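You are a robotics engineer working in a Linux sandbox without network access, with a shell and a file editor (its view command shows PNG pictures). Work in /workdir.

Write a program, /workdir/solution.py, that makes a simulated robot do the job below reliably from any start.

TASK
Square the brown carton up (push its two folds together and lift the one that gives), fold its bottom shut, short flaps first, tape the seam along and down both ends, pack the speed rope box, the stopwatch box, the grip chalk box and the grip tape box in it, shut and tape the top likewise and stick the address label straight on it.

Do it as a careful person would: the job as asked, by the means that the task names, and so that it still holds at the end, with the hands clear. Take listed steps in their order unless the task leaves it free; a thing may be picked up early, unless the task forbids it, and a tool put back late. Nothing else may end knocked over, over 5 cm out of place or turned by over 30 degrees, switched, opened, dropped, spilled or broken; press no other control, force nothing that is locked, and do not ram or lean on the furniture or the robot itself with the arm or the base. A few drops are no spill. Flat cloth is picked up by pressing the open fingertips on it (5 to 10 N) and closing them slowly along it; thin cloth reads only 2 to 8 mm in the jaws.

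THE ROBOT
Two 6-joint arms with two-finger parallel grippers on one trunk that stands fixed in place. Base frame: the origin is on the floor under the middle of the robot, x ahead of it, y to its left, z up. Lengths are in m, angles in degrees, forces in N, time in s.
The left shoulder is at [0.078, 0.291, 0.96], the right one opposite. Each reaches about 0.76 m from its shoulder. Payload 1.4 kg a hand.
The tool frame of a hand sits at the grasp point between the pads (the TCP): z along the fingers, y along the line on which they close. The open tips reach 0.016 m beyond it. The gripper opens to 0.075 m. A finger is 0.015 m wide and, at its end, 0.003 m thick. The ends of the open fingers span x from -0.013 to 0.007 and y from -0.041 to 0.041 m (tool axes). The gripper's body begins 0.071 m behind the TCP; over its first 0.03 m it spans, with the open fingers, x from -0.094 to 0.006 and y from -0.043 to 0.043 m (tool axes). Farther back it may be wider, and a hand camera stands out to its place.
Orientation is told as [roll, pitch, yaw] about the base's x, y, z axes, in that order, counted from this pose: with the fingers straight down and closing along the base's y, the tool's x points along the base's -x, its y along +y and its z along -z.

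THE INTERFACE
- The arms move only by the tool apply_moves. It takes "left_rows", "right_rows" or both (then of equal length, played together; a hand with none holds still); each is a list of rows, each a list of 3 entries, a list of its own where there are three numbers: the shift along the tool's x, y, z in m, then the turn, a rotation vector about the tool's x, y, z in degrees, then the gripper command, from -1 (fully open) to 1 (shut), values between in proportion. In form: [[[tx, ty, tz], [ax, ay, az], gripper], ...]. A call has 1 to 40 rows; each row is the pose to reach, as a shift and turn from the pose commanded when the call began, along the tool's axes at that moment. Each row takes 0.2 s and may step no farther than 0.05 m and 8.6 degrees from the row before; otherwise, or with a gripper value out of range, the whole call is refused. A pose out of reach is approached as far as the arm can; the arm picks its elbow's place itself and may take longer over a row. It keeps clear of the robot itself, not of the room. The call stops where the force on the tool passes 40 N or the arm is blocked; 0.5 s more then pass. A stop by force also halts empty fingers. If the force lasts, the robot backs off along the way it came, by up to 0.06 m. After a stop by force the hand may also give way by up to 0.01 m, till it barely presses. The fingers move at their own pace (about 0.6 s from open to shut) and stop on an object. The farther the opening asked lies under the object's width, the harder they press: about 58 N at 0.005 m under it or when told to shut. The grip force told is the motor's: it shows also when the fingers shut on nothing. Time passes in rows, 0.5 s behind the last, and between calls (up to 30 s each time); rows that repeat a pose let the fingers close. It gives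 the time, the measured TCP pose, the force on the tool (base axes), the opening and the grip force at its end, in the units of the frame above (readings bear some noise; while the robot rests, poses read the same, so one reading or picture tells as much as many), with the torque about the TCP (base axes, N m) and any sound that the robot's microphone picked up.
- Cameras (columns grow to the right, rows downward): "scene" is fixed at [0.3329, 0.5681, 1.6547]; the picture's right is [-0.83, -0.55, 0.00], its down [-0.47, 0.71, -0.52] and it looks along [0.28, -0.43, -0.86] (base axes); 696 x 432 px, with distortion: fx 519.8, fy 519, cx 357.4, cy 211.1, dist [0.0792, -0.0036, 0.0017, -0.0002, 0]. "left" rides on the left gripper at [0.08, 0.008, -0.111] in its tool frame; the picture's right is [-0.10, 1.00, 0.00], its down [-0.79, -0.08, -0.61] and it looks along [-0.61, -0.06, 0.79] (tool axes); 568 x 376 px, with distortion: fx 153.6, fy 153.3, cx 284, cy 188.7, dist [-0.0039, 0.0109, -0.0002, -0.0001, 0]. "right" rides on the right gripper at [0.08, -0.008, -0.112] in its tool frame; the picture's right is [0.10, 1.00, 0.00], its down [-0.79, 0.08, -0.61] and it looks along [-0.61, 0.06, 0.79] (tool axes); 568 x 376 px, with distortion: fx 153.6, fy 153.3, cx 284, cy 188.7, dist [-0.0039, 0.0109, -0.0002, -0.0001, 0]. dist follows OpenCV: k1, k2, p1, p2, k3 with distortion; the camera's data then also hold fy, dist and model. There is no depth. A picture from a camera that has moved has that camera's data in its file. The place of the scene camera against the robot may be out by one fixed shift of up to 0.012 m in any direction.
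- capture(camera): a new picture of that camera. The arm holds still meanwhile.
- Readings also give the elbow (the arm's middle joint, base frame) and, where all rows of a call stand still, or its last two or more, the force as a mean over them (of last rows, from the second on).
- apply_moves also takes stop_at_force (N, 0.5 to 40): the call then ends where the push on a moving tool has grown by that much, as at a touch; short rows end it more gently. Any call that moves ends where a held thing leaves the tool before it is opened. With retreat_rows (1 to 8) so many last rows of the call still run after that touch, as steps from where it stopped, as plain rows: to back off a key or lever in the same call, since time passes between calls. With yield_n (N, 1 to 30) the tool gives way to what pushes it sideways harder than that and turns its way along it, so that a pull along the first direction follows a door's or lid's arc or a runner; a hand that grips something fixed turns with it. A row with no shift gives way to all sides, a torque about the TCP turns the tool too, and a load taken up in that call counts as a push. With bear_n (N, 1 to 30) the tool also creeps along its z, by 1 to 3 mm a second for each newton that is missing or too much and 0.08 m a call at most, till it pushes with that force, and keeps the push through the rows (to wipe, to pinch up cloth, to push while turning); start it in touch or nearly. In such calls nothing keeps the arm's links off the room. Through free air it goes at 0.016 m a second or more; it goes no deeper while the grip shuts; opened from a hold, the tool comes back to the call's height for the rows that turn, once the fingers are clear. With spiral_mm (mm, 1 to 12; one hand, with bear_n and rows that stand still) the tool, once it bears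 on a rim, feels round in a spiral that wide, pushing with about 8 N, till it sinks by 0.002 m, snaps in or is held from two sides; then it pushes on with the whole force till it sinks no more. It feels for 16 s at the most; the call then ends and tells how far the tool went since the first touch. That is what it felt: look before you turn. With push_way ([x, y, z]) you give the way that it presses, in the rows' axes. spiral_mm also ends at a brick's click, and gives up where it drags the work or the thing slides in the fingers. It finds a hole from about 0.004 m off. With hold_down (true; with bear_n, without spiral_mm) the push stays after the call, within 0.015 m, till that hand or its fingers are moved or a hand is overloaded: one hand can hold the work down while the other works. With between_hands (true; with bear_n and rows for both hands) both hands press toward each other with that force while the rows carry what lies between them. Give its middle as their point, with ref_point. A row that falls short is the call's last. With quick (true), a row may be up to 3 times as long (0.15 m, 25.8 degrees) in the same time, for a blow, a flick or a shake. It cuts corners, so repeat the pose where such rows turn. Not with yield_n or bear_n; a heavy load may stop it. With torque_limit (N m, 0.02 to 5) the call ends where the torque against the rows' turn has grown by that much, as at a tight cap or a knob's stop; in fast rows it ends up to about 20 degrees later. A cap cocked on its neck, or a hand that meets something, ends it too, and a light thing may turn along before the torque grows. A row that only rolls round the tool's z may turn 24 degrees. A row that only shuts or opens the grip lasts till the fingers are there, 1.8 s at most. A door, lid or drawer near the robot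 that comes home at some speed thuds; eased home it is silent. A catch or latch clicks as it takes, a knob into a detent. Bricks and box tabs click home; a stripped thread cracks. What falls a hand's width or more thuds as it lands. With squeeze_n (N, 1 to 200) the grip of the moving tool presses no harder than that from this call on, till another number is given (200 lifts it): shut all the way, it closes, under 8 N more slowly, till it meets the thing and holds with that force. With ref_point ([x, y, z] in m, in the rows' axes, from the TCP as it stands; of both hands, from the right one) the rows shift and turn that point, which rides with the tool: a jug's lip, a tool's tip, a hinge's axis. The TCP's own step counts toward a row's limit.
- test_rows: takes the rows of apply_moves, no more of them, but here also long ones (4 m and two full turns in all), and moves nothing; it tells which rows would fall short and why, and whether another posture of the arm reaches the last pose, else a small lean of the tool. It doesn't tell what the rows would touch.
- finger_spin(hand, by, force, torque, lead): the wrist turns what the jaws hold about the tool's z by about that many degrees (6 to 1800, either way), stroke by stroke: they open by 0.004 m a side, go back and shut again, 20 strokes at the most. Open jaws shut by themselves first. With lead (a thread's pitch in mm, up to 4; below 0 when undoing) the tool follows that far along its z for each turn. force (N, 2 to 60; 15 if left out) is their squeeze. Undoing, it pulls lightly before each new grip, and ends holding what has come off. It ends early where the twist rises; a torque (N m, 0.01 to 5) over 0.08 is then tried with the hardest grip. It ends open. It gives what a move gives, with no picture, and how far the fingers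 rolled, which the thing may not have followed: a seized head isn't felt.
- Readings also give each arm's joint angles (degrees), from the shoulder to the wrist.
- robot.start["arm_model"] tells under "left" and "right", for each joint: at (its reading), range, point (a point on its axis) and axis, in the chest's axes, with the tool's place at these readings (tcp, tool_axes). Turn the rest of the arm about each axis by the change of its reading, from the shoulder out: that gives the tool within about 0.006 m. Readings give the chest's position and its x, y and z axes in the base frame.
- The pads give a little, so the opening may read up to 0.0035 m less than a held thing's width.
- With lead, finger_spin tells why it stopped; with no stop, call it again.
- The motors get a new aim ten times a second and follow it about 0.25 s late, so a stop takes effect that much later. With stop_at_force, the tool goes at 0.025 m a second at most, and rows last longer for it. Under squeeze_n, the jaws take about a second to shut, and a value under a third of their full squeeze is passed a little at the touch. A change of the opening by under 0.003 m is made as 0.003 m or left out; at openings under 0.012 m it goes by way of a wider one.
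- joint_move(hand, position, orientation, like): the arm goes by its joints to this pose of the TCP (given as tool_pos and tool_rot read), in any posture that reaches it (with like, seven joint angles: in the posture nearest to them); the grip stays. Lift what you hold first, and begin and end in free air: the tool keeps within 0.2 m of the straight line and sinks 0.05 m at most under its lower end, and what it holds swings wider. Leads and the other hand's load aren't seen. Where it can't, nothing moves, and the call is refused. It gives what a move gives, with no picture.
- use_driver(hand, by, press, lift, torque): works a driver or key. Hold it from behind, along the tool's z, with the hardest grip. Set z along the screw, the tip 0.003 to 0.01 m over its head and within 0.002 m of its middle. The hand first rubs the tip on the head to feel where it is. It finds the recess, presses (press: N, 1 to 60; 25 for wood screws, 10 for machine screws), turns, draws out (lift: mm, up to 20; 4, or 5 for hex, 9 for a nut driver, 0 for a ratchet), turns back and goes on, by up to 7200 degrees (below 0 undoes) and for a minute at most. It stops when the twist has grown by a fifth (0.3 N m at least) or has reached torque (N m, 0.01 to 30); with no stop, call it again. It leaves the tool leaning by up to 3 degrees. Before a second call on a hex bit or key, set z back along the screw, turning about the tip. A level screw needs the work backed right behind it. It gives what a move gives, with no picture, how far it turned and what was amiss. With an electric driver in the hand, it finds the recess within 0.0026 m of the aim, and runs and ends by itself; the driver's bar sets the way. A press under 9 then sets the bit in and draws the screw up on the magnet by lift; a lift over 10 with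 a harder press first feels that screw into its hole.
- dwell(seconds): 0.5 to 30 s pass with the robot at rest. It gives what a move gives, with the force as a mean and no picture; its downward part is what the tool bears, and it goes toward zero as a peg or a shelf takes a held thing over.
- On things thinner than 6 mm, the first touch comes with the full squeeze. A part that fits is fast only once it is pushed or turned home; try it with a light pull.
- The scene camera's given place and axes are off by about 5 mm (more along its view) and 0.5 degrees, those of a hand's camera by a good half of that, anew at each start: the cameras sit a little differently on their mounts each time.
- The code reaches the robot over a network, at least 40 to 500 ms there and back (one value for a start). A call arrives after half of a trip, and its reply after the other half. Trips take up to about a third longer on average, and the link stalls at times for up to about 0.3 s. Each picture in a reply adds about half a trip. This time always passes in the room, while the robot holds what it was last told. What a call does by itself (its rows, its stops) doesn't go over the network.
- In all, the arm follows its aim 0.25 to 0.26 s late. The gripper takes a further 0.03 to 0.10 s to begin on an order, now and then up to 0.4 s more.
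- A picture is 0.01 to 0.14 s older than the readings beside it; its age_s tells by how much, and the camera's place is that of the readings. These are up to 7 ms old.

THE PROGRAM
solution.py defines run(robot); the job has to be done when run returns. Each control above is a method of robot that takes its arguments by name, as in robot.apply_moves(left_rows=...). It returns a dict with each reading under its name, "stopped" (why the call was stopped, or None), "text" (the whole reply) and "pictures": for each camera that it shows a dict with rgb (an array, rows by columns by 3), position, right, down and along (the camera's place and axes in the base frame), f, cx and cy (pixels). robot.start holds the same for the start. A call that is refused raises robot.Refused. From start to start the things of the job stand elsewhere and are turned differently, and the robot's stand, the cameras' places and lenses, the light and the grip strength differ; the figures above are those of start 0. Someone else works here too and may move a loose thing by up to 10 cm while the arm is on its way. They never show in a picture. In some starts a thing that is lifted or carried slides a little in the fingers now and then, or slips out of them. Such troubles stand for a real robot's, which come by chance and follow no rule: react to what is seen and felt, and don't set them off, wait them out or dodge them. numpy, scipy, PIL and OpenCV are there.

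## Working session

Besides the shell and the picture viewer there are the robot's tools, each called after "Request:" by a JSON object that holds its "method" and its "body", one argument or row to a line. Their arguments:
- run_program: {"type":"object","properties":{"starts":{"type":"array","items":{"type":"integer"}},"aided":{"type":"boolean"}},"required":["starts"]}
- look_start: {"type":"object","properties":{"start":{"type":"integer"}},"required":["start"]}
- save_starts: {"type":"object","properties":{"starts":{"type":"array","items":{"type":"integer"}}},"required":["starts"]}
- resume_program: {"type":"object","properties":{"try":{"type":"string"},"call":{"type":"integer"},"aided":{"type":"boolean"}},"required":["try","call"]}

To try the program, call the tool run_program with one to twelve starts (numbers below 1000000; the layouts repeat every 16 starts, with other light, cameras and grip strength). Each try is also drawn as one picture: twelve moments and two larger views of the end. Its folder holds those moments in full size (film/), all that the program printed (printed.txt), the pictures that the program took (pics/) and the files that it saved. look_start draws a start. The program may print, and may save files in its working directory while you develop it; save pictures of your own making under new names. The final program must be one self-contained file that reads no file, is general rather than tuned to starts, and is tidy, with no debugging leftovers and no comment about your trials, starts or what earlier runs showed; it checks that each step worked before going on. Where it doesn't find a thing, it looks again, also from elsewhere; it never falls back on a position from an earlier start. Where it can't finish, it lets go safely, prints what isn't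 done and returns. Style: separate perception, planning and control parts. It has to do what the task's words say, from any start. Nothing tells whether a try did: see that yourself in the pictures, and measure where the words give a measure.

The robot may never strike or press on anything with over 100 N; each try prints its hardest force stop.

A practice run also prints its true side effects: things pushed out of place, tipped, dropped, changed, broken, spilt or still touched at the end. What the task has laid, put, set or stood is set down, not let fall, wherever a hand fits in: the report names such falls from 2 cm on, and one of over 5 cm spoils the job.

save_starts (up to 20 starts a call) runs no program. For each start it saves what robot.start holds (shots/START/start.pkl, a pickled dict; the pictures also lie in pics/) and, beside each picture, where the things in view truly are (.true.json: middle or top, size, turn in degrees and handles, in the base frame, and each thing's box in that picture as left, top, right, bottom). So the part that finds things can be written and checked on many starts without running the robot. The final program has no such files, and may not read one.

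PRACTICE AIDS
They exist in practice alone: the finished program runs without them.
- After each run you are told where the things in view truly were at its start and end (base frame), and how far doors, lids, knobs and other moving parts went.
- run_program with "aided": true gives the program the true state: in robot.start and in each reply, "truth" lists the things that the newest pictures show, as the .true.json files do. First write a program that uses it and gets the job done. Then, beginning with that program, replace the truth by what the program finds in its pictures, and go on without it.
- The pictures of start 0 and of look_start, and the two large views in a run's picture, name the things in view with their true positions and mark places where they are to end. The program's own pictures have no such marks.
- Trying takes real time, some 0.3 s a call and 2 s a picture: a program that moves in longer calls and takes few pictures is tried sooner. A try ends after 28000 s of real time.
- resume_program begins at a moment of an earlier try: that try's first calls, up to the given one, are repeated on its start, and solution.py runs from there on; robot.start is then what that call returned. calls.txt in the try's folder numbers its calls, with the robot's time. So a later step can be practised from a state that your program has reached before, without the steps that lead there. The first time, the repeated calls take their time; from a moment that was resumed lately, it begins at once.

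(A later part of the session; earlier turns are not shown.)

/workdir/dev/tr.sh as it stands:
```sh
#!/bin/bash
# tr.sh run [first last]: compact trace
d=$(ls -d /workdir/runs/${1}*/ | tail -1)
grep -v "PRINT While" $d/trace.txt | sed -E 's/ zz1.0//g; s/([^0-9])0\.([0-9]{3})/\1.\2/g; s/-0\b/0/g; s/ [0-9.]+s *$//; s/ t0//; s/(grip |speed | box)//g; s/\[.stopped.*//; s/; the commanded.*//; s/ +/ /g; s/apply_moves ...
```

Request:
{"method": "run_program", "body": {
  "starts": [20,24,25,27,28,29,30,31],
  "aided": true
}}

```text
start 20: the program ran to its end; ended at 1906 s after 745 calls; force stops 0; side effects: none; picture: runs/106_start20/film.png
truly, at the start (base frame, m): brown carton middle [0.519, -0.117, 0.724], turned -96.0 degrees; speed rope box middle [0.462, 0.234, 0.738], turned -10.0 degrees; brown carton inside top [0.477, -0.112, 0.8], turned -96.0 degrees; stopwatch box middle [0.499, 0.11, 0.734], turned 5.0 degrees; grip chalk box middle [0.677, 0.211, 0.738], turned -171.0 degrees; grip tape box middle [0.669, 0.11, 0.737], turned -22.0 degrees; address label middle [0.768, -0.39, 0.795], turned -82.0 degrees; brown carton back bottom flap middle [0.418, -0.257, 0.733], turned to 0.0 degrees (shut 90.0, open 0.0); red tape gun middle [0.551, -0.494, 0.749], turned 6.0 degrees; brown carton back wall middle [0.504, -0.266, 0.733], turned to 178.0 degrees (shut 90.0, open 0.0)
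truly, at the end (base frame, m): brown carton middle [0.501, -0.145, 0.772], turned -179.0 degrees; address label middle [0.501, -0.101, 0.823], turned -91.0 degrees; red tape gun middle [0.555, -0.496, 0.749], turned 9.0 degrees; brown carton front top flap middle [0.501, -0.107, 0.82], turned to 90.2 degrees (shut 90.0, open 0.0); brown carton right top flap middle [0.436, -0.07, 0.816], turned to 89.9 degrees (shut 90.0, open 0.0); brown carton right wall middle [0.398, -0.07, 0.772], turned to 89.8 degrees (shut 90.0, open 0.0); brown carton left top flap middle [0.563, -0.068, 0.816], turned to 89.9 degrees (shut 90.0, open 0.0); brown carton back top flap middle [0.499, -0.03, 0.82], turned to 90.2 degrees (shut 90.0, open 0.0)
truly, parts that move: brown carton back bottom flap turns from 90 (shut) to 0 (open) degrees: 0 at the start, -14.6 to 90.3 on the way, 90 at the end; brown carton back wall turns from 90 (shut) to 0 (open) degrees: 178 at the start, 45 to 178 on the way, 90.2 at the end; brown carton front bottom flap turns from 90 (shut) to 0 (open) degrees: 0 at the start, -8.5 to 90.3 on the way, 90 at the end; brown carton left bottom flap turns from 90 (shut) to 0 (open) degrees: 0 at the start, 0 to 131.4 on the way, 89.7 at the end; brown carton back top flap turns from 90 (shut) to 0 (open) degrees: 0 at the start, -122.4 to 90.3 on the way, 90.2 at the end; brown carton left wall turns from 90 (shut) to 0 (open) degrees: 2 at the start, 2 to 135 on the way, 89.8 at the end; brown carton front top flap turns from 90 (shut) to 0 (open) degrees: 0 at the start, -121.4 to 90.3 on the way, 90.2 at the end; brown carton left top flap turns from 90 (shut) to 0 (open) degrees: 0 at the start, 0 to 128.3 on the way, 89.9 at the end
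While trying to move the stopwatch box: the fingers did not get hold of the stopwatch box
While trying to move the stopwatch box: the stopwatch box has been moved
DONE

start 24: the program ran to its end; ended at 2077 s after 817 calls; force stops 0; side effects: pp gun is still touched; picture: runs/106_start24/film.png
truly, at the start (base frame, m): brown carton middle [0.39, 0.089, 0.724], turned -19.0 degrees; speed rope box middle [0.444, 0.363, 0.738], turned 121.0 degrees; brown carton inside top [0.377, 0.049, 0.8], turned -19.0 degrees; stopwatch box middle [0.288, 0.41, 0.734], turned 177.0 degrees; grip chalk box middle [0.266, 0.265, 0.738], turned -44.0 degrees; grip tape box middle [0.566, 0.263, 0.737], turned -171.0 degrees; address label middle [0.589, -0.187, 0.795], turned -101.0 degrees; red tape gun middle [0.516, -0.394, 0.749], turned 14.0 degrees; brown carton left top flap middle [0.393, 0.175, 0.73], turned to 0.0 degrees (shut 90.0, open 0.0); brown carton front top flap middle [0.418, 0.171, 0.724], turned to 0.0 degrees (shut 90.0, open 0.0); game ball middle [0.305, -0.665, 0.733], turned 90.0 degrees; rod grip middle [0.395, -0.692, 0.73], turned -32.0 degrees; brown carton left wall middle [0.367, 0.097, 0.73], turned to 2.0 degrees (shut 90.0, open 0.0); label feeder middle [0.629, -0.195, 0.757], turned -101.0 degrees; bearing clip middle [0.305, -0.729, 0.729], turned -90.0 degrees; striker rod middle [0.49, -0.742, 0.763], turned 90.0 degrees
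truly, at the end (base frame, m): brown carton middle [0.49, -0.066, 0.772], turned 144.0 degrees; address label middle [0.589, -0.187, 0.795], turned -101.0 degrees; red tape gun middle [0.39, 0.099, 0.961], turned -37.0 degrees; brown carton right top flap middle [0.485, 0.034, 0.817], turned to 90.0 degrees (shut 90.0, open 0.0); brown carton right wall middle [0.454, 0.057, 0.773], turned to 89.9 degrees (shut 90.0, open 0.0); brown carton back top flap middle [0.559, 0.027, 0.82], turned to 90.3 degrees (shut 90.0, open 0.0); brown carton front top flap middle [0.514, -0.035, 0.82], turned to 90.3 degrees (shut 90.0, open 0.0); brown carton back wall middle [0.581, 0.058, 0.771], turned to 90.1 degrees (shut 90.0, open 0.0); carton leaflet middle [0.755, 0.201, 0.853], turned -85.0 degrees; brown carton left top flap middle [0.588, -0.042, 0.816], turned to 90.0 degrees (shut 90.0, open 0.0); brown carton left wall middle [0.618, -0.064, 0.771], turned to 89.9 degrees (shut 90.0, open 0.0)
truly, parts that move: brown carton left top flap turns from 90 (shut) to 0 (open) degrees: 0 at the start, -1.4 to 130.7 on the way, 90 at the end; brown carton front top flap turns from 90 (shut) to 0 (open) degrees: 0 at the start, -128.4 to 90.3 on the way, 90.3 at the end; brown carton left wall turns from 90 (shut) to 0 (open) degrees: 2 at the start, 2 to 135 on the way, 89.9 at the end; brown carton back top flap turns from 90 (shut) to 0 (open) degrees: 0 at the start, -127.4 to 90.3 on the way, 90.3 at the end; brown carton left bottom flap turns from 90 (shut) to 0 (open) degrees: 0 at the start, 0 to 134.7 on the way, 89.7 at the end; brown carton back bottom flap turns from 90 (shut) to 0 (open) degrees: 0 at the start, -13.6 to 90.3 on the way, 90 at the end; brown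 carton front bottom flap turns from 90 (shut) to 0 (open) degrees: 0 at the start, -9.6 to 90.3 on the way, 90 at the end; brown carton back wall turns from 90 (shut) to 0 (open) degrees: 178 at the start, 45 to 178 on the way, 90.1 at the end
While trying to pack the speed rope box: stopped in row 5 (right hand): the held thing left the tool; the commanded pose is now the measured one
While trying to move the grip tape box: the left hand cannot reach [0.562, 0.276, 0.75]
While trying to tape the seam: a pose was out of reach
While trying to tape the seam: a pose was out of reach
While trying to tape the seam: a pose was out of reach
STOPPED could not tape the seam

start 25: the program ran to its end; ended at 1994 s after 778 calls; force stops 0; side effects: none; picture: runs/106_start25/film.png
truly, at the start (base frame, m): brown carton middle [0.385, 0.005, 0.724], turned -90.0 degrees; speed rope box middle [0.447, 0.346, 0.738], turned 101.0 degrees; brown carton inside top [0.343, 0.005, 0.8], turned -90.0 degrees; stopwatch box middle [0.315, 0.2, 0.734], turned 3.0 degrees; grip chalk box middle [0.476, 0.181, 0.738], turned 15.0 degrees; grip tape box middle [0.598, 0.126, 0.737], turned -85.0 degrees; address label middle [0.586, -0.26, 0.795], turned -90.0 degrees; brown carton back bottom flap middle [0.299, -0.145, 0.733], turned to 0.0 degrees (shut 90.0, open 0.0); brown carton front bottom flap middle [0.299, 0.005, 0.724], turned to 0.0 degrees (shut 90.0, open 0.0); brown carton left bottom flap middle [0.303, 0.03, 0.73], turned to 0.0 degrees (shut 90.0, open 0.0); brown carton right bottom flap middle [0.303, -0.17, 0.726], turned to -0.0 degrees (shut 90.0, open 0.0); brown carton left wall middle [0.385, 0.03, 0.73], turned to 2.0 degrees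 (shut 90.0, open 0.0); brown carton back wall middle [0.385, -0.145, 0.733], turned to 178.0 degrees (shut 90.0, open 0.0); brown carton right wall middle [0.385, -0.17, 0.726], turned to 2.0 degrees (shut 90.0, open 0.0); brown carton left top flap middle [0.467, 0.03, 0.73], turned to 0.0 degrees (shut 90.0, open 0.0); brown carton front top flap middle [0.471, 0.005, 0.724], turned to 0.0 degrees (shut 90.0, open 0.0)
truly, at the end (base frame, m): brown carton middle [0.5, -0.015, 0.772], turned 114.0 degrees; speed rope box middle [0.613, 0.047, 0.746], turned -66.0 degrees; brown carton inside top [0.57, 0.016, 0.729], turned 114.0 degrees; stopwatch box middle [0.54, 0.008, 0.741], turned -155.0 degrees; grip chalk box middle [0.578, -0.054, 0.747], turned -157.0 degrees; grip tape box middle [0.517, 0.071, 0.746], turned 30.0 degrees; address label middle [0.586, -0.26, 0.795], turned -90.0 degrees; brown carton front top flap middle [0.473, -0.027, 0.844], turned to -53.6 degrees (shut 90.0, open 0.0); brown carton right top flap middle [0.546, 0.075, 0.819], turned to 85.0 degrees (shut 90.0, open 0.0); brown carton right wall middle [0.53, 0.11, 0.772], turned to 89.6 degrees (shut 90.0, open 0.0); brown carton left top flap middle [0.597, -0.043, 0.819], turned to 83.8 degrees (shut 90.0, open 0.0); brown carton back top flap middle [0.625, 0.04, 0.852], turned to 29.6 degrees (shut 90.0, open 0.0); brown carton left wall middle [0.611, -0.077, 0.771], turned to 89.6 degrees (shut 90.0, open 0.0); brown carton right bottom flap middle [0.545, 0.075, 0.727], turned to 89.7 degrees (shut 90.0, open 0.0); brown carton back wall middle [0.641, 0.047, 0.77], turned to 90.4 degrees (shut 90.0, open 0.0); label feeder middle [0.626, -0.26, 0.757], turned -90.0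 degrees
truly, parts that move: brown carton back bottom flap turns from 90 (shut) to 0 (open) degrees: 0 at the start, -10.8 to 90.3 on the way, 90 at the end; brown carton front bottom flap turns from 90 (shut) to 0 (open) degrees: 0 at the start, -9.8 to 90.3 on the way, 90 at the end; brown carton left bottom flap turns from 90 (shut) to 0 (open) degrees: 0 at the start, 0 to 131.6 on the way, 89.7 at the end; brown carton right bottom flap turns from 90 (shut) to 0 (open) degrees: -0 at the start, -0 to 139.1 on the way, 89.7 at the end; brown carton left wall turns from 90 (shut) to 0 (open) degrees: 2 at the start, 2 to 135 on the way, 89.6 at the end; brown carton back wall turns from 90 (shut) to 0 (open) degrees: 178 at the start, 45 to 178 on the way, 90.4 at the end; brown carton right wall turns from 90 (shut) to 0 (open) degrees: 2 at the start, 2 to 135 on the way, 89.6 at the end; brown carton left top flap turns from 90 (shut) to 0 (open) degrees: 0 at the start, 0 to 131 on the way, 83.8 at the end
While trying to square the carton up: stopped in row 6 (right hand): the held thing left the tool; the commanded pose is now the measured one
While trying to pack the stopwatch box: the fingers did not get hold of the stopwatch box
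While trying to pack the stopwatch box: the stopwatch box has been moved
While trying to tape the seam: the left hand cannot reach [0.324, -0.187, 0.854]
While trying to move the carton: the left hand cannot reach [0.681, 0.083, 0.831]
While trying to move the carton: the left hand cannot reach [0.68, 0.082, 0.831]
While trying to move the carton: the left hand cannot reach [0.68, 0.08, 0.831]
While trying to move the carton: the left hand cannot reach [0.68, 0.081, 0.831]
While trying to move the carton: the left hand cannot reach [0.68, 0.08, 0.831]
While trying to tape the seam: could not move the carton
While trying to move the carton: the left hand cannot reach [0.68, 0.08, 0.831]
While trying to move the carton: the left hand cannot reach [0.679, 0.081, 0.831]
While trying to move the carton: the left hand cannot reach [0.681, 0.079, 0.831]
While trying to move the carton: the left hand cannot reach [0.679, 0.08, 0.831]
While trying to move the carton: the left hand cannot reach [0.68, 0.08, 0.831]
While trying to tape the seam: could not move the carton
STOPPED could not tape the seam

start 27: the program ran to its end; ended at 2117 s after 785 calls; force stops 0; side effects: none; picture: runs/106_start27/film.png
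truly, at the start (base frame, m): brown carton middle [0.441, 0.006, 0.724], turned -88.0 degrees; speed rope box middle [0.506, 0.332, 0.738], turned 135.0 degrees; brown carton inside top [0.399, 0.004, 0.8], turned -88.0 degrees; stopwatch box middle [0.53, 0.17, 0.735], turned -103.0 degrees; grip chalk box middle [0.704, 0.21, 0.738], turned 110.0 degrees; grip tape box middle [0.709, -0.061, 0.737], turned -12.0 degrees; address label middle [0.737, -0.268, 0.795], turned -71.0 degrees; brown carton back bottom flap middle [0.361, -0.148, 0.733], turned to 0.0 degrees (shut 90.0, open 0.0); brown carton back wall middle [0.447, -0.144, 0.733], turned to 178.0 degrees (shut 90.0, open 0.0); brown carton front bottom flap middle [0.355, 0.002, 0.724], turned to 0.0 degrees (shut 90.0, open 0.0); brown carton back top flap middle [0.534, -0.141, 0.733], turned to 0.0 degrees (shut 90.0, open 0.0); brown carton left bottom flap middle [0.358, 0.027, 0.73], turned to 0.0 degrees (shut 90.0, open 0.0); brown carton left wall middle [0.44, 0.031, 0.73], turned to 2.0 degrees (shut 90.0, open 0.0); brown carton front top flap middle [0.527, 0.009, 0.724], turned to 0.0 degrees (shut 90.0, open 0.0); brown carton left top flap middle [0.522, 0.034, 0.73], turned to 0.0 degrees (shut 90.0, open 0.0); red tape gun middle [0.522, -0.423, 0.749], turned 7.0 degrees
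truly, at the end (base frame, m): brown carton middle [0.493, -0.147, 0.772], turned -176.0 degrees; address label middle [0.494, -0.102, 0.822], turned -88.0 degrees; red tape gun middle [0.525, -0.426, 0.749], turned 6.0 degrees; brown carton front top flap middle [0.49, -0.109, 0.82], turned to 90.2 degrees (shut 90.0, open 0.0); brown carton right top flap middle [0.424, -0.075, 0.816], turned to 89.8 degrees (shut 90.0, open 0.0); brown carton right wall middle [0.386, -0.077, 0.772], turned to 89.8 degrees (shut 90.0, open 0.0); brown carton left top flap middle [0.551, -0.066, 0.816], turned to 89.8 degrees (shut 90.0, open 0.0); brown carton back top flap middle [0.485, -0.032, 0.82], turned to 90.1 degrees (shut 90.0, open 0.0); game ball middle [0.405, -0.715, 0.733], turned 90.0 degrees
truly, parts that move: brown carton back bottom flap turns from 90 (shut) to 0 (open) degrees: 0 at the start, -11.7 to 90.3 on the way, 90 at the end; brown carton back wall turns from 90 (shut) to 0 (open) degrees: 178 at the start, 45 to 178 on the way, 90.2 at the end; brown carton front bottom flap turns from 90 (shut) to 0 (open) degrees: 0 at the start, -10 to 90.3 on the way, 90 at the end; brown carton back top flap turns from 90 (shut) to 0 (open) degrees: 0 at the start, -121.9 to 90.3 on the way, 90.1 at the end; brown carton left bottom flap turns from 90 (shut) to 0 (open) degrees: 0 at the start, 0 to 136.7 on the way, 89.7 at the end; brown carton left wall turns from 90 (shut) to 0 (open) degrees: 2 at the start, 2 to 135 on the way, 89.8 at the end; brown carton front top flap turns from 90 (shut) to 0 (open) degrees: 0 at the start, -118.3 to 90.3 on the way, 90.2 at the end; brown carton left top flap turns from 90 (shut) to 0 (open) degrees: 0 at the start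, -0.6 to 130 on the way, 89.8 at the end
While trying to move the stopwatch box: the stopwatch box has been moved
While trying to move the carton: stopped in row 11 (right hand): the arm was blocked; the commanded pose is now the measured one
DONE

start 28: the program ran to its end; ended at 2854 s after 1122 calls; force stops 0; side effects: pp gun is still touched; picture: runs/106_start28/film.png
truly, at the start (base frame, m): brown carton middle [0.404, -0.101, 0.724], turned -85.0 degrees; speed rope box middle [0.399, 0.189, 0.738], turned -15.0 degrees; brown carton inside top [0.362, -0.105, 0.8], turned -85.0 degrees; stopwatch box middle [0.326, 0.07, 0.734], turned 14.0 degrees; grip chalk box middle [0.511, 0.079, 0.738], turned 163.0 degrees; grip tape box middle [0.606, -0.246, 0.738], turned -134.0 degrees; address label middle [0.67, -0.438, 0.795], turned -81.0 degrees; brown carton left bottom flap middle [0.32, -0.083, 0.73], turned to 0.0 degrees (shut 90.0, open 0.0); brown carton front bottom flap middle [0.318, -0.108, 0.724], turned to 0.0 degrees (shut 90.0, open 0.0); brown carton left wall middle [0.402, -0.076, 0.73], turned to 2.0 degrees (shut 90.0, open 0.0); brown carton left top flap middle [0.484, -0.07, 0.73], turned to 0.0 degrees (shut 90.0, open 0.0); brown carton front top flap middle [0.49, -0.095, 0.724], turned to 0.0 degrees (shut 90.0, open 0.0); red tape gun middle [0.461, -0.564, 0.749], turned 24.0 degrees; brown carton back bottom flap middle [0.33, -0.258, 0.733], turned to 0.0 degrees (shut 90.0, open 0.0); brown carton back wall middle [0.416, -0.251, 0.733], turned to 178.0 degrees (shut 90.0, open 0.0); brown carton back top flap middle [0.502, -0.244, 0.733], turned to 0.0 degrees (shut 90.0, open 0.0)
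truly, at the end (base frame, m): brown carton middle [0.409, -0.105, 0.772], turned 150.0 degrees; grip chalk box middle [0.496, -0.087, 0.747], turned 55.0 degrees; address label middle [0.67, -0.438, 0.795], turned -81.0 degrees; red tape gun middle [0.572, -0.11, 0.998], turned -17.0 degrees; brown carton left top flap middle [0.505, -0.072, 0.831], turned to 67.4 degrees (shut 90.0, open 0.0); brown carton back top flap middle [0.484, 0.024, 0.858], turned to 7.0 degrees (shut 90.0, open 0.0); brown carton front top flap middle [0.41, -0.103, 0.858], turned to 4.7 degrees (shut 90.0, open 0.0); brown carton left wall middle [0.535, -0.09, 0.772], turned to 89.9 degrees (shut 90.0, open 0.0); brown carton right wall middle [0.359, 0.013, 0.772], turned to 89.9 degrees (shut 90.0, open 0.0); brown carton right top flap middle [0.392, -0.006, 0.824], turned to 78.9 degrees (shut 90.0, open 0.0); brown carton back wall middle [0.486, 0.028, 0.772], turned to 90.1 degrees (shut 90.0, open 0.0); carton leaflet middle [0.79, 0.032, 0.853], turned -97.0 degrees
truly, parts that move: brown carton left bottom flap turns from 90 (shut) to 0 (open) degrees: 0 at the start, -15.6 to 131.8 on the way, 89.7 at the end; brown carton front bottom flap turns from 90 (shut) to 0 (open) degrees: 0 at the start, -8.5 to 90.3 on the way, 89.9 at the end; brown carton left wall turns from 90 (shut) to 0 (open) degrees: 2 at the start, 2 to 135 on the way, 89.9 at the end; brown carton left top flap turns from 90 (shut) to 0 (open) degrees: 0 at the start, 0 to 126.2 on the way, 67.4 at the end; brown carton front top flap turns from 90 (shut) to 0 (open) degrees: 0 at the start, -125.7 to 26.6 on the way, 4.7 at the end; brown carton back bottom flap turns from 90 (shut) to 0 (open) degrees: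 0 at the start, -11.5 to 90.3 on the way, 90 at the end; brown carton back wall turns from 90 (shut) to 0 (open) degrees: 178 at the start, 45 to 178 on the way, 90.1 at the end; brown carton back top flap turns from 90 (shut) to 0 (open) degrees: 0 at the start, -127.7 to 90.3 on the way, 7 at the end
While trying to move the speed rope box: the speed rope box has been moved
While trying to move the speed rope box: the fingers met something
While trying to move the speed rope box: the fingers met something
While trying to move the speed rope box: the fingers met something
While trying to move the speed rope box: the fingers met something
While trying to move the speed rope box: the fingers met something
While trying to move the speed rope box: the fingers met something
While trying to move the speed rope box: the fingers met something
While trying to pack the speed rope box: could not move the speed rope box
While trying to move the speed rope box: the fingers met something
While trying to move the speed rope box: the fingers met something
While trying to move the speed rope box: the fingers met something
While trying to pack the grip tape box: the grip tape box has been moved
While trying to move the carton: the left hand cannot reach [0.567, -0.07, 0.781]
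While trying to move the carton: the left hand cannot reach [0.55, -0.081, 0.781]
While trying to move the carton: the left hand cannot reach [0.557, -0.081, 0.781]
While trying to tape the seam: could not move the carton
While trying to move the carton: the left hand cannot reach [0.548, -0.079, 0.781]
While trying to tape the seam: stopped in row 5 (left hand): the held thing left the tool; the commanded pose is now the measured one
While trying to move the carton: the right hand cannot reach [0.249, -0.074, 0.831]
While trying to tape the seam: the tape did not stick
STOPPED could not tape the seam

start 29: the program ran to its end; ended at 1831 s after 712 calls; force stops 1, the hardest at 40 N; side effects: none; picture: runs/106_start29/film.png
truly, at the start (base frame, m): brown carton middle [0.402, 0.04, 0.724], turned -74.0 degrees; speed rope box middle [0.36, 0.389, 0.738], turned -102.0 degrees; brown carton inside top [0.361, 0.029, 0.8], turned -74.0 degrees; stopwatch box middle [0.279, 0.241, 0.734], turned -53.0 degrees; grip chalk box middle [0.454, 0.314, 0.738], turned -107.0 degrees; grip tape box middle [0.518, 0.232, 0.737], turned 2.0 degrees; address label middle [0.62, -0.181, 0.795], turned -97.0 degrees; brown carton back bottom flap middle [0.359, -0.128, 0.733], turned to 0.0 degrees (shut 90.0, open 0.0); brown carton front bottom flap middle [0.319, 0.017, 0.724], turned to 0.0 degrees (shut 90.0, open 0.0); brown carton left bottom flap middle [0.315, 0.042, 0.73], turned to 0.0 degrees (shut 90.0, open 0.0); brown carton right bottom flap middle [0.37, -0.151, 0.726], turned to -0.0 degrees (shut 90.0, open 0.0); brown carton left wall middle [0.395, 0.064, 0.73], turned to 2.0 degrees (shut 90.0, open 0.0); brown carton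 left top flap middle [0.474, 0.087, 0.73], turned to 0.0 degrees (shut 90.0, open 0.0); brown carton back wall middle [0.443, -0.104, 0.733], turned to 178.0 degrees (shut 90.0, open 0.0); brown carton right wall middle [0.449, -0.128, 0.726], turned to 2.0 degrees (shut 90.0, open 0.0); brown carton front top flap middle [0.485, 0.064, 0.724], turned to 0.0 degrees (shut 90.0, open 0.0)
truly, at the end (base frame, m): brown carton middle [0.419, -0.047, 0.772], turned 147.0 degrees; speed rope box middle [0.477, 0.067, 0.747], turned 147.0 degrees; brown carton inside top [0.461, 0.017, 0.73], turned 147.0 degrees; stopwatch box middle [0.443, -0.009, 0.743], turned -122.0 degrees; grip chalk box middle [0.506, -0.04, 0.747], turned 55.0 degrees; grip tape box middle [0.389, 0.031, 0.746], turned -119.0 degrees; address label middle [0.62, -0.181, 0.795], turned -97.0 degrees; brown carton front top flap middle [0.4, -0.077, 0.835], turned to -67.3 degrees (shut 90.0, open 0.0); brown carton left top flap middle [0.513, -0.017, 0.822], turned to 81.9 degrees (shut 90.0, open 0.0); brown carton back top flap middle [0.489, 0.068, 0.853], turned to 30.2 degrees (shut 90.0, open 0.0); brown carton right top flap middle [0.407, 0.054, 0.818], turned to 87.1 degrees (shut 90.0, open 0.0); brown carton left wall middle [0.545, -0.037, 0.772], turned to 88.4 degrees (shut 90.0, open 0.0); brown carton left bottom flap middle [0.512, -0.017, 0.727], turned to 89.7 degrees (shut 90.0, open 0.0); brown carton right wall middle [0.374, 0.074, 0.772], turned to 88.4 degrees (shut 90.0, open 0.0); brown carton back wall middle [0.5, 0.084, 0.772], turned to 91.6 degrees (shut 90.0, open 0.0); brown carton right bottom flap middle [0.407, 0.054, 0.727], turned to 89.7 degrees (shut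 90.0, open 0.0)
truly, parts that move: brown carton back bottom flap turns from 90 (shut) to 0 (open) degrees: 0 at the start, -16.6 to 90.3 on the way, 90 at the end; brown carton front bottom flap turns from 90 (shut) to 0 (open) degrees: 0 at the start, -8.8 to 90.3 on the way, 90 at the end; brown carton left bottom flap turns from 90 (shut) to 0 (open) degrees: 0 at the start, 0 to 134.4 on the way, 89.7 at the end; brown carton right bottom flap turns from 90 (shut) to 0 (open) degrees: -0 at the start, -0 to 138.9 on the way, 89.7 at the end; brown carton left wall turns from 90 (shut) to 0 (open) degrees: 2 at the start, 2 to 135 on the way, 88.4 at the end; brown carton left top flap turns from 90 (shut) to 0 (open) degrees: 0 at the start, -3.9 to 120.9 on the way, 81.9 at the end; brown carton back wall turns from 90 (shut) to 0 (open) degrees: 178 at the start, 45 to 178 on the way, 91.6 at the end; brown carton right wall turns from 90 (shut) to 0 (open) degrees: 2 at the start, 2 to 135 on the way, 88.4 at the end
While trying to square the carton up: stopped in row 9 (right hand): the force on the tool passed its limit at 40 N (the readings are from after the stop); the commanded pose is now the measured one
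While trying to fold a long flap: the left hand cannot reach [0.39, 0.115, 0.847]
While trying to tape the seam: the left hand cannot reach [0.293, -0.09, 0.859]
While trying to tape the seam: the left hand cannot reach [0.291, -0.09, 0.858]
While trying to tape the seam: the left hand cannot reach [0.291, -0.089, 0.858]
STOPPED could not tape the seam

start 30: the program ran to its end; ended at 1302 s after 538 calls; force stops 0; side effects: pp chalk is still touched; pp rope was dropped, not set down; picture: runs/106_start30/film.png
truly, at the start (base frame, m): speed rope box middle [0.452, 0.237, 0.738], turned 102.0 degrees; brown carton inside top [0.511, -0.134, 0.8], turned -120.0 degrees; stopwatch box middle [0.707, 0.259, 0.734], turned 60.0 degrees; grip chalk box middle [0.615, 0.141, 0.738], turned 45.0 degrees; grip tape box middle [0.742, 0.139, 0.737], turned -109.0 degrees; address label middle [0.802, -0.301, 0.795], turned -109.0 degrees; brown carton right bottom flap middle [0.389, -0.266, 0.726], turned to -0.0 degrees (shut 90.0, open 0.0); brown carton right wall middle [0.46, -0.307, 0.726], turned to 2.0 degrees (shut 90.0, open 0.0); brown carton back bottom flap middle [0.398, -0.242, 0.733], turned to 0.0 degrees (shut 90.0, open 0.0); brown carton back wall middle [0.473, -0.285, 0.733], turned to 178.0 degrees (shut 90.0, open 0.0); red tape gun middle [0.544, -0.493, 0.749], turned 10.0 degrees; brown carton right top flap middle [0.532, -0.348, 0.726], turned to -0.0 degrees (shut 90.0, open 0.0); brown carton back top flap middle [0.548, -0.328, 0.733], turned to 0.0 degrees (shut 90.0, open 0.0); game ball middle [0.455, -0.765, 0.733], turned 90.0 degrees
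truly, at the end (base frame, m): brown carton middle [0.409, -0.317, 0.772], turned 151.0 degrees; speed rope box middle [0.639, -0.449, 0.74], turned -26.0 degrees; brown carton inside top [0.447, -0.25, 0.73], turned 151.0 degrees; stopwatch box middle [0.707, 0.259, 0.734], turned 60.0 degrees; grip chalk box middle [0.419, 0.001, 1.017], turned 1.0 degrees; grip tape box middle [0.742, 0.139, 0.737], turned -109.0 degrees; address label middle [0.802, -0.301, 0.795], turned -109.0 degrees; brown carton back top flap middle [0.501, -0.153, 0.838], turned to -62.5 degrees (shut 90.0, open 0.0); brown carton right top flap middle [0.357, -0.2, 0.854], turned to -0.4 degrees (shut 90.0, open 0.0); brown carton back wall middle [0.484, -0.183, 0.772], turned to 90.3 degrees (shut 90.0, open 0.0); brown carton right wall middle [0.358, -0.2, 0.772], turned to 89.7 degrees (shut 90.0, open 0.0); brown carton left top flap middle [0.535, -0.3, 0.854], turned to 0.0 degrees (shut 90.0, open 0.0); brown carton right bottom flap middle [0.391, -0.219, 0.727], turned to 89.8 degrees (shut 90.0, open 0.0); brown carton back bottom flap middle [0.465, -0.216, 0.724], turned to 90.1 degrees (shut 90.0, open 0.0); brown carton front top flap middle [0.393, -0.346, 0.838], turned to -61.2 degrees (shut 90.0, open 0.0); brown carton left wall middle [0.535, -0.3, 0.772], turned to 89.7 degrees (shut 90.0, open 0.0)
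truly, parts that move: brown carton right bottom flap turns from 90 (shut) to 0 (open) degrees: -0 at the start, -0 to 139.9 on the way, 89.8 at the end; brown carton right wall turns from 90 (shut) to 0 (open) degrees: 2 at the start, 2 to 135 on the way, 89.7 at the end; brown carton back bottom flap turns from 90 (shut) to 0 (open) degrees: 0 at the start, -13.1 to 90.3 on the way, 90.1 at the end; brown carton back wall turns from 90 (shut) to 0 (open) degrees: 178 at the start, 45 to 178 on the way, 90.3 at the end; brown carton right top flap turns from 90 (shut) to 0 (open) degrees: -0 at the start, -1.4 to 1.3 on the way, -0.4 at the end; brown carton back top flap turns from 90 (shut) to 0 (open) degrees: 0 at the start, -123 to 1.1 on the way, -62.5 at the end; brown carton front bottom flap turns from 90 (shut) to 0 (open) degrees: 0 at the start, -9.2 to 90.3 on the way, 90.1 at the end; brown carton left bottom flap turns from 90 (shut) to 0 (open) degrees: 0 at the start, 0 to 132.3 on the way, 89.8 at the end
While trying to shove the rope to the wall: the right hand cannot reach [0.443, -0.269, 0.935]
While trying to shove the rope to the wall: the right hand cannot reach [0.443, -0.27, 0.935]
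While trying to shove the rope to the wall: the right hand cannot reach [0.445, -0.27, 0.935]
While trying to pack the grip chalk box: the right hand cannot reach [0.465, -0.256, 0.949]
While trying to pack the grip chalk box: the right hand cannot reach [0.463, -0.254, 0.949]
While trying to pack the grip chalk box: the right hand cannot reach [0.463, -0.254, 0.949]
While trying to pack the grip chalk box: the right hand cannot reach [0.463, -0.254, 0.949]
While trying to pack the grip chalk box: the right hand cannot reach [0.463, -0.254, 0.949]
While trying to pack the grip chalk box: the right hand cannot reach [0.463, -0.255, 0.949]
While trying to pack the grip chalk box: the right hand cannot reach [0.463, -0.254, 0.949]
STOPPED could not pack the grip chalk box

start 31: the program ran to its end; ended at 2140 s after 859 calls; force stops 0; side effects: none; picture: runs/106_start31/film.png
truly, at the start (base frame, m): brown carton middle [0.488, -0.127, 0.724], turned -91.0 degrees; speed rope box middle [0.412, 0.294, 0.738], turned 156.0 degrees; brown carton inside top [0.446, -0.126, 0.8], turned -91.0 degrees; stopwatch box middle [0.414, 0.172, 0.734], turned 153.0 degrees; grip chalk box middle [0.531, 0.101, 0.74], turned -50.0 degrees; grip tape box middle [0.661, 0.208, 0.737], turned -159.0 degrees; address label middle [0.706, -0.279, 0.795], turned -99.0 degrees; brown carton back bottom flap middle [0.398, -0.275, 0.733], turned to 0.0 degrees (shut 90.0, open 0.0); brown carton front bottom flap middle [0.401, -0.125, 0.724], turned to 0.0 degrees (shut 90.0, open 0.0); brown carton back wall middle [0.484, -0.277, 0.733], turned to 178.0 degrees (shut 90.0, open 0.0); brown carton left bottom flap middle [0.406, -0.1, 0.73], turned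 to 0.0 degrees (shut 90.0, open 0.0); brown carton left wall middle [0.488, -0.102, 0.73], turned to 2.0 degrees (shut 90.0, open 0.0); brown carton back top flap middle [0.571, -0.279, 0.733], turned to 0.0 degrees (shut 90.0, open 0.0); brown carton front top flap middle [0.574, -0.129, 0.724], turned to 0.0 degrees (shut 90.0, open 0.0); brown carton left top flap middle [0.571, -0.104, 0.73], turned to 0.0 degrees (shut 90.0, open 0.0); red tape gun middle [0.501, -0.509, 0.749], turned 22.0 degrees
truly, at the end (base frame, m): brown carton middle [0.498, -0.118, 0.772], turned -177.0 degrees; address label middle [0.497, -0.077, 0.822], turned -89.0 degrees; red tape gun middle [0.506, -0.511, 0.749], turned 22.0 degrees; brown carton front top flap middle [0.496, -0.08, 0.82], turned to 90.2 degrees (shut 90.0, open 0.0); brown carton right top flap middle [0.43, -0.045, 0.816], turned to 89.9 degrees (shut 90.0, open 0.0); brown carton right wall middle [0.392, -0.047, 0.772], turned to 89.9 degrees (shut 90.0, open 0.0); brown carton left top flap middle [0.557, -0.038, 0.816], turned to 89.9 degrees (shut 90.0, open 0.0); brown carton back top flap middle [0.492, -0.002, 0.82], turned to 90.2 degrees (shut 90.0, open 0.0); label feeder middle [0.746, -0.286, 0.757], turned -99.0 degrees
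truly, parts that move: brown carton back bottom flap turns from 90 (shut) to 0 (open) degrees: 0 at the start, -12 to 90.3 on the way, 90 at the end; brown carton front bottom flap turns from 90 (shut) to 0 (open) degrees: 0 at the start, -6 to 90.3 on the way, 90 at the end; brown carton back wall turns from 90 (shut) to 0 (open) degrees: 178 at the start, 45 to 178 on the way, 90.1 at the end; brown carton left bottom flap turns from 90 (shut) to 0 (open) degrees: 0 at the start, 0 to 132.8 on the way, 89.7 at the end; brown carton left wall turns from 90 (shut) to 0 (open) degrees: 2 at the start, 2 to 135 on the way, 89.9 at the end; brown carton back top flap turns from 90 (shut) to 0 (open) degrees: 0 at the start, -123.9 to 90.3 on the way, 90.2 at the end; brown carton front top flap turns from 90 (shut) to 0 (open) degrees: 0 at the start, -125.6 to 90.3 on the way, 90.2 at the end; brown carton left top flap turns from 90 (shut) to 0 (open) degrees: 0 at the start, 0 to 131 on the way, 89.9 at the end
While trying to move the grip tape box: the grip tape box has been moved
While trying to move the grip tape box: the grip tape box has been moved
While trying to move the grip tape box: the grip tape box has been moved
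While trying to move the grip tape box: the grip tape box has been moved
While trying to move the grip tape box: the grip tape box has been moved
While trying to move the grip tape box: the grip tape box has been moved
While trying to move the grip tape box: the grip tape box has been moved
While trying to tape the seam: a pose was out of reach
DONE
```

```bash
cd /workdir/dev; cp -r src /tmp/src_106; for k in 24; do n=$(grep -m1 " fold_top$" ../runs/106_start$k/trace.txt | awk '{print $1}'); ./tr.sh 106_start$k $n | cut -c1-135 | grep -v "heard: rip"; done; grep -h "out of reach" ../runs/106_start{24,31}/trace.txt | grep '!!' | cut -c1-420
```

```text
 ~624 carton 2v (.405,-.142,.772) y8 sh91 up[-3 -68 -2 -64] sup0.54 ERR 2,0,0 y0.0 sh0 up[-1 -1 -1 3]
 ~624 judge_inside 
 rope (-.009,.049,-.025) y0 ERR 0,-3,0 y0.3 (-.009,.052,-.025) y0
 chalk (.066,-.026,-.025) y-92 ERR -1,-2,0 y0.0 (.067,-.024,-.025) y-92
 tape (-.069,-.028,-.026) y-89 ERR -1,-1,0 y-1.3 (-.068,-.028,-.026) y-88
 stopwatch (-.003,-.033,-.029) y-88 ERR 0,0,2 y0.8 TILT 4 (-.003,-.033,-.031) y-89
624 1515s fold_top
 624 1515s tow (.532,.010,.772) y-33 sh91 up[-3 -68 -2 -64]
 ~638 carton 2v (.525,.006,.772) y-34 sh91 up[-1 -68 0 -67] sup0.47 ERR 1,-1,0 y0.3 t1 sh0 up[0 -1 0 0]
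 638 1572s press_top_short_flaps
 ~660 carton 2v (.523,.006,.772) y-35 sh91 up[73 -66 69 -67] sup0.47 ERR 1,0,0 y0.1 t1 sh0 up[3 1 -3 0]
 660 1623s crease_spread_flap
 660 1623s turn_long_flap 1
 670 1662s take_over_flap
 ~679 carton 2v (.521,.003,.772) y-35 sh90 up[85 30 83 -67] sup0.43 ERR 1,-2,0 y0.2 sh0 up[1 -1 -2 0]
679 1685s tape_seam
 679 1685s lay_gun_ready
 680 1691s hold_flaps_shut
 680 1691s bring_flaps_together
 680 1691s turn_long_flap 3
 688 1722s take_over_flap
 ~702 carton 3v (.524,.007,.772) y-35 sh90 up[90 92 90 91] sup0.66 ERR 1,-2,0 y0.0 sh0 up[0 1 0 0]
 702 1754s take_gun
 ~704 tape gun 1v (.464,-.377,.749) y57 sup0.73 ERR 2,-2,0 y0.5
 708 1774s run_gun_along
 ~712 cargo tape gun moved [1. 0. 3.] [0. -3. 0.] sup0.34 ERR(tool) [3. 1. 2.] tilt 94 mine 94
 !! 719 ['right hand out of reach, approached as far as the arm can: row 34 (row 34: the arm would meet the other arm; short by .004 m 
 721 FAILED in run_gun_along: a pose was out of reach
 721 1821s recover
 ~728 carton 3v (.533,.010,.772) y-35 sh90 up[90 89 83 90] sup0.48 ERR 9,0,0 y0.3 t1 sh0 up[0 -1 -7 -1]
 728 1830s put_gun (.464,-.377,.749) y57
 !! 730 ['heard: snap']
 ~737 tape gun 1v (.470,-.374,.749) y58 sup0.73 ERR 3,-2,0 y0.1
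 737 1856s lay_gun_ready
 738 1862s hold_flaps_shut
 738 1862s press_flaps_together
 ~746 carton 3v (.523,.006,.772) y-34 sh90 up[90 92 90 91] sup0.51 ERR 0,-3,0 y0.1 sh0 up[0 2 0 0]
 746 1879s take_gun
 ~748 tape gun 1v (.471,-.374,.749) y58 sup0.72 ERR 3,-2,0 y0.1
 752 1896s run_gun_along
 ~756 cargo tape gun moved [ 1. 0. -1.] [0. 0. 0.] sup0.37 ERR(tool) [3. 1. 2.] tilt 91 mine 91
 !! 763 ['right hand out of reach, approached as far as the arm can: row 34 (row 34: the arm would meet the other arm; short by .004 m 
 765 FAILED in run_gun_along: a pose was out of reach
 765 1942s recover
 ~772 carton 3v (.531,.010,.772) y-35 sh89 up[90 90 83 90] sup0.47 ERR 7,1,0 y0.0 t1 sh-1 up[0 -1 -7 -1]
 772 1951s put_gun (.471,-.374,.749) y58
 !! 774 ['heard: snap']
 ~781 tape gun 1v (.469,-.374,.749) y57 sup0.76 ERR 3,-2,0 y0.5
 781 1978s lay_gun_ready
 782 1983s hold_flaps_shut
 782 1983s press_flaps_together
 ~790 carton 3v (.524,.006,.772) y-35 sh90 up[90 92 90 92] sup0.58 ERR 1,-3,0 y0.3 sh0 up[0 2 0 1]
 790 2000s take_gun
 ~793 tape gun 1v (.470,-.375,.749) y57 sup0.72 ERR 4,-3,0 y0.5
 797 2021s run_gun_along
 ~801 cargo tape gun moved [2. 0. 0.] [ 0. 0. 0.] sup0.35 ERR(tool) [2. 1. 2.] tilt 91 mine 91
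 !! 808 ['right hand out of reach, approached as far as the arm can: row 33 (row 33: the arm would meet the other arm; short by .009 m 
 810 FAILED in run_gun_along: a pose was out of reach
 810 2068s recover
 ~817 carton 3v (.536,.010,.772) y-35 sh89 up[90 90 90 95] sup0.34 ERR 12,1,0 y0.1 t1 sh-1 up[0 -1 0 4]
 817 FAILED in tape_seam: could not tape the seam
 PRINT STOPPED could not tape the seam
   !! 719 apply_moves None ['right hand out of reach, approached as far as the arm can: row 34 (row 34: the arm would meet the other arm; short by 0.004 m and 0.0 degrees)', 'heard: rip, rip, rip']
   !! 763 apply_moves None ['right hand out of reach, approached as far as the arm can: row 34 (row 34: the arm would meet the other arm; short by 0.004 m and 0.0 degrees)', 'heard: rip, rip, rip, rip']
   !! 808 apply_moves None ['right hand out of reach, approached as far as the arm can: row 33 (row 33: the arm would meet the other arm; short by 0.009 m and 1.0 degrees)', 'heard: rip, rip, rip']
   !! 728 apply_moves None ['left hand out of reach, approached as far as the arm can: row 7 (row 7: the arm would meet the other arm; short by 0.009 m and 1.0 degrees)']
```

```bash
cd /workdir/dev; sed -n '/^class Taping/,/^def /p' src/20_gestures.py
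```

```text
class Taping:
    """The gun's way down the far end wall, along the seam and down the near one: rows of the roller's place along the
    seam and above the top, the gun's tilt, and the force along the seam and upward."""

    APPROACH = [(-0.14, 0.03, 70, 0, 0), (-0.135, -0.032, 85, 0, 0)]
    FIRST_WALL = [(-0.115, -0.032, 85, 5, 0), (-0.115, -0.005, 85, 5, 0), (-0.115, 0, 85, 1, 0), (-0.112, 0.024, 82, 0, 0)]
    FIRST_HALF = [(-0.09, 0.022, 80, 0, 0), (-0.09, 0.012, 80, 0, -5), (-0.04, 0.012, 80, 1, -5), (0, 0.012, 80, 1, -5)]
    SECOND_HALF = [(0.05, 0.012, 60, 1, -5), (0.09, 0.012, 45, 1, -5), (0.097, 0.012, 42, 0, -1), (0.125, 0.02, 38, 0, 0)]
    LAST_WALL = [(0.125, -0.008, 36, 0, 0), (0.124, -0.022, 34, 0, 0), (0.115, -0.022, 34, -3.5, 0), (0.115, -0.043, 34, -3.5, 0)]
    CUT = [(0.115, -0.043, 42, -3, 0), (0.115, -0.043, 48, -3, 0), (0.117, -0.043, 55, -3, 0), (0.12, -0.043, 62, -3, 0)]

    def __init__(self, carton, grasp):
        self.top, self.grasp = carton.pose @ Pose(0.05 * Z, rz(180)), grasp

    def way(self, x, z, tilt, along, up):
        R = self.top.R @ np.column_stack([(-cosd(tilt), 0, -sind(tilt)), (-sind(tilt), 0, cosd(tilt)), Y])
        gun = Pose(self.top.at(x, 0, z) - R @ Gun.ROLLER, R)
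        return Way(gun @ self.grasp, SHUT, self.top.R @ vec(along, 0, up), self.grasp.local(Gun.ROLLER))

    @staticmethod
    def leaving(tilt):
        return [(0.14, -0.043, tilt, 0, 0), (0.15, 0.03, 62, 0, 0)]

    def moments(self, rows, holder):
        """The gun's waypoints while the left hand holds the carton down against its pull."""
        return [{"right": self.way(*row), "left": holder.pushing(holder.push - 0.5 * row[3] * self.top.R[:, 0])} for row in rows]


# Where the tool stands in the frame of what it holds.
GUN_CARRYING_GRASP = Pose((-0.058, -0.0177, -0.005), from_rpy(0, -30, 0))
GUN_TAPING_GRASP = Pose((-0.062, -0.0177, -0.005), from_rpy(0, 20, 180))


def box_grasp(box, offset, depth, lean):
```

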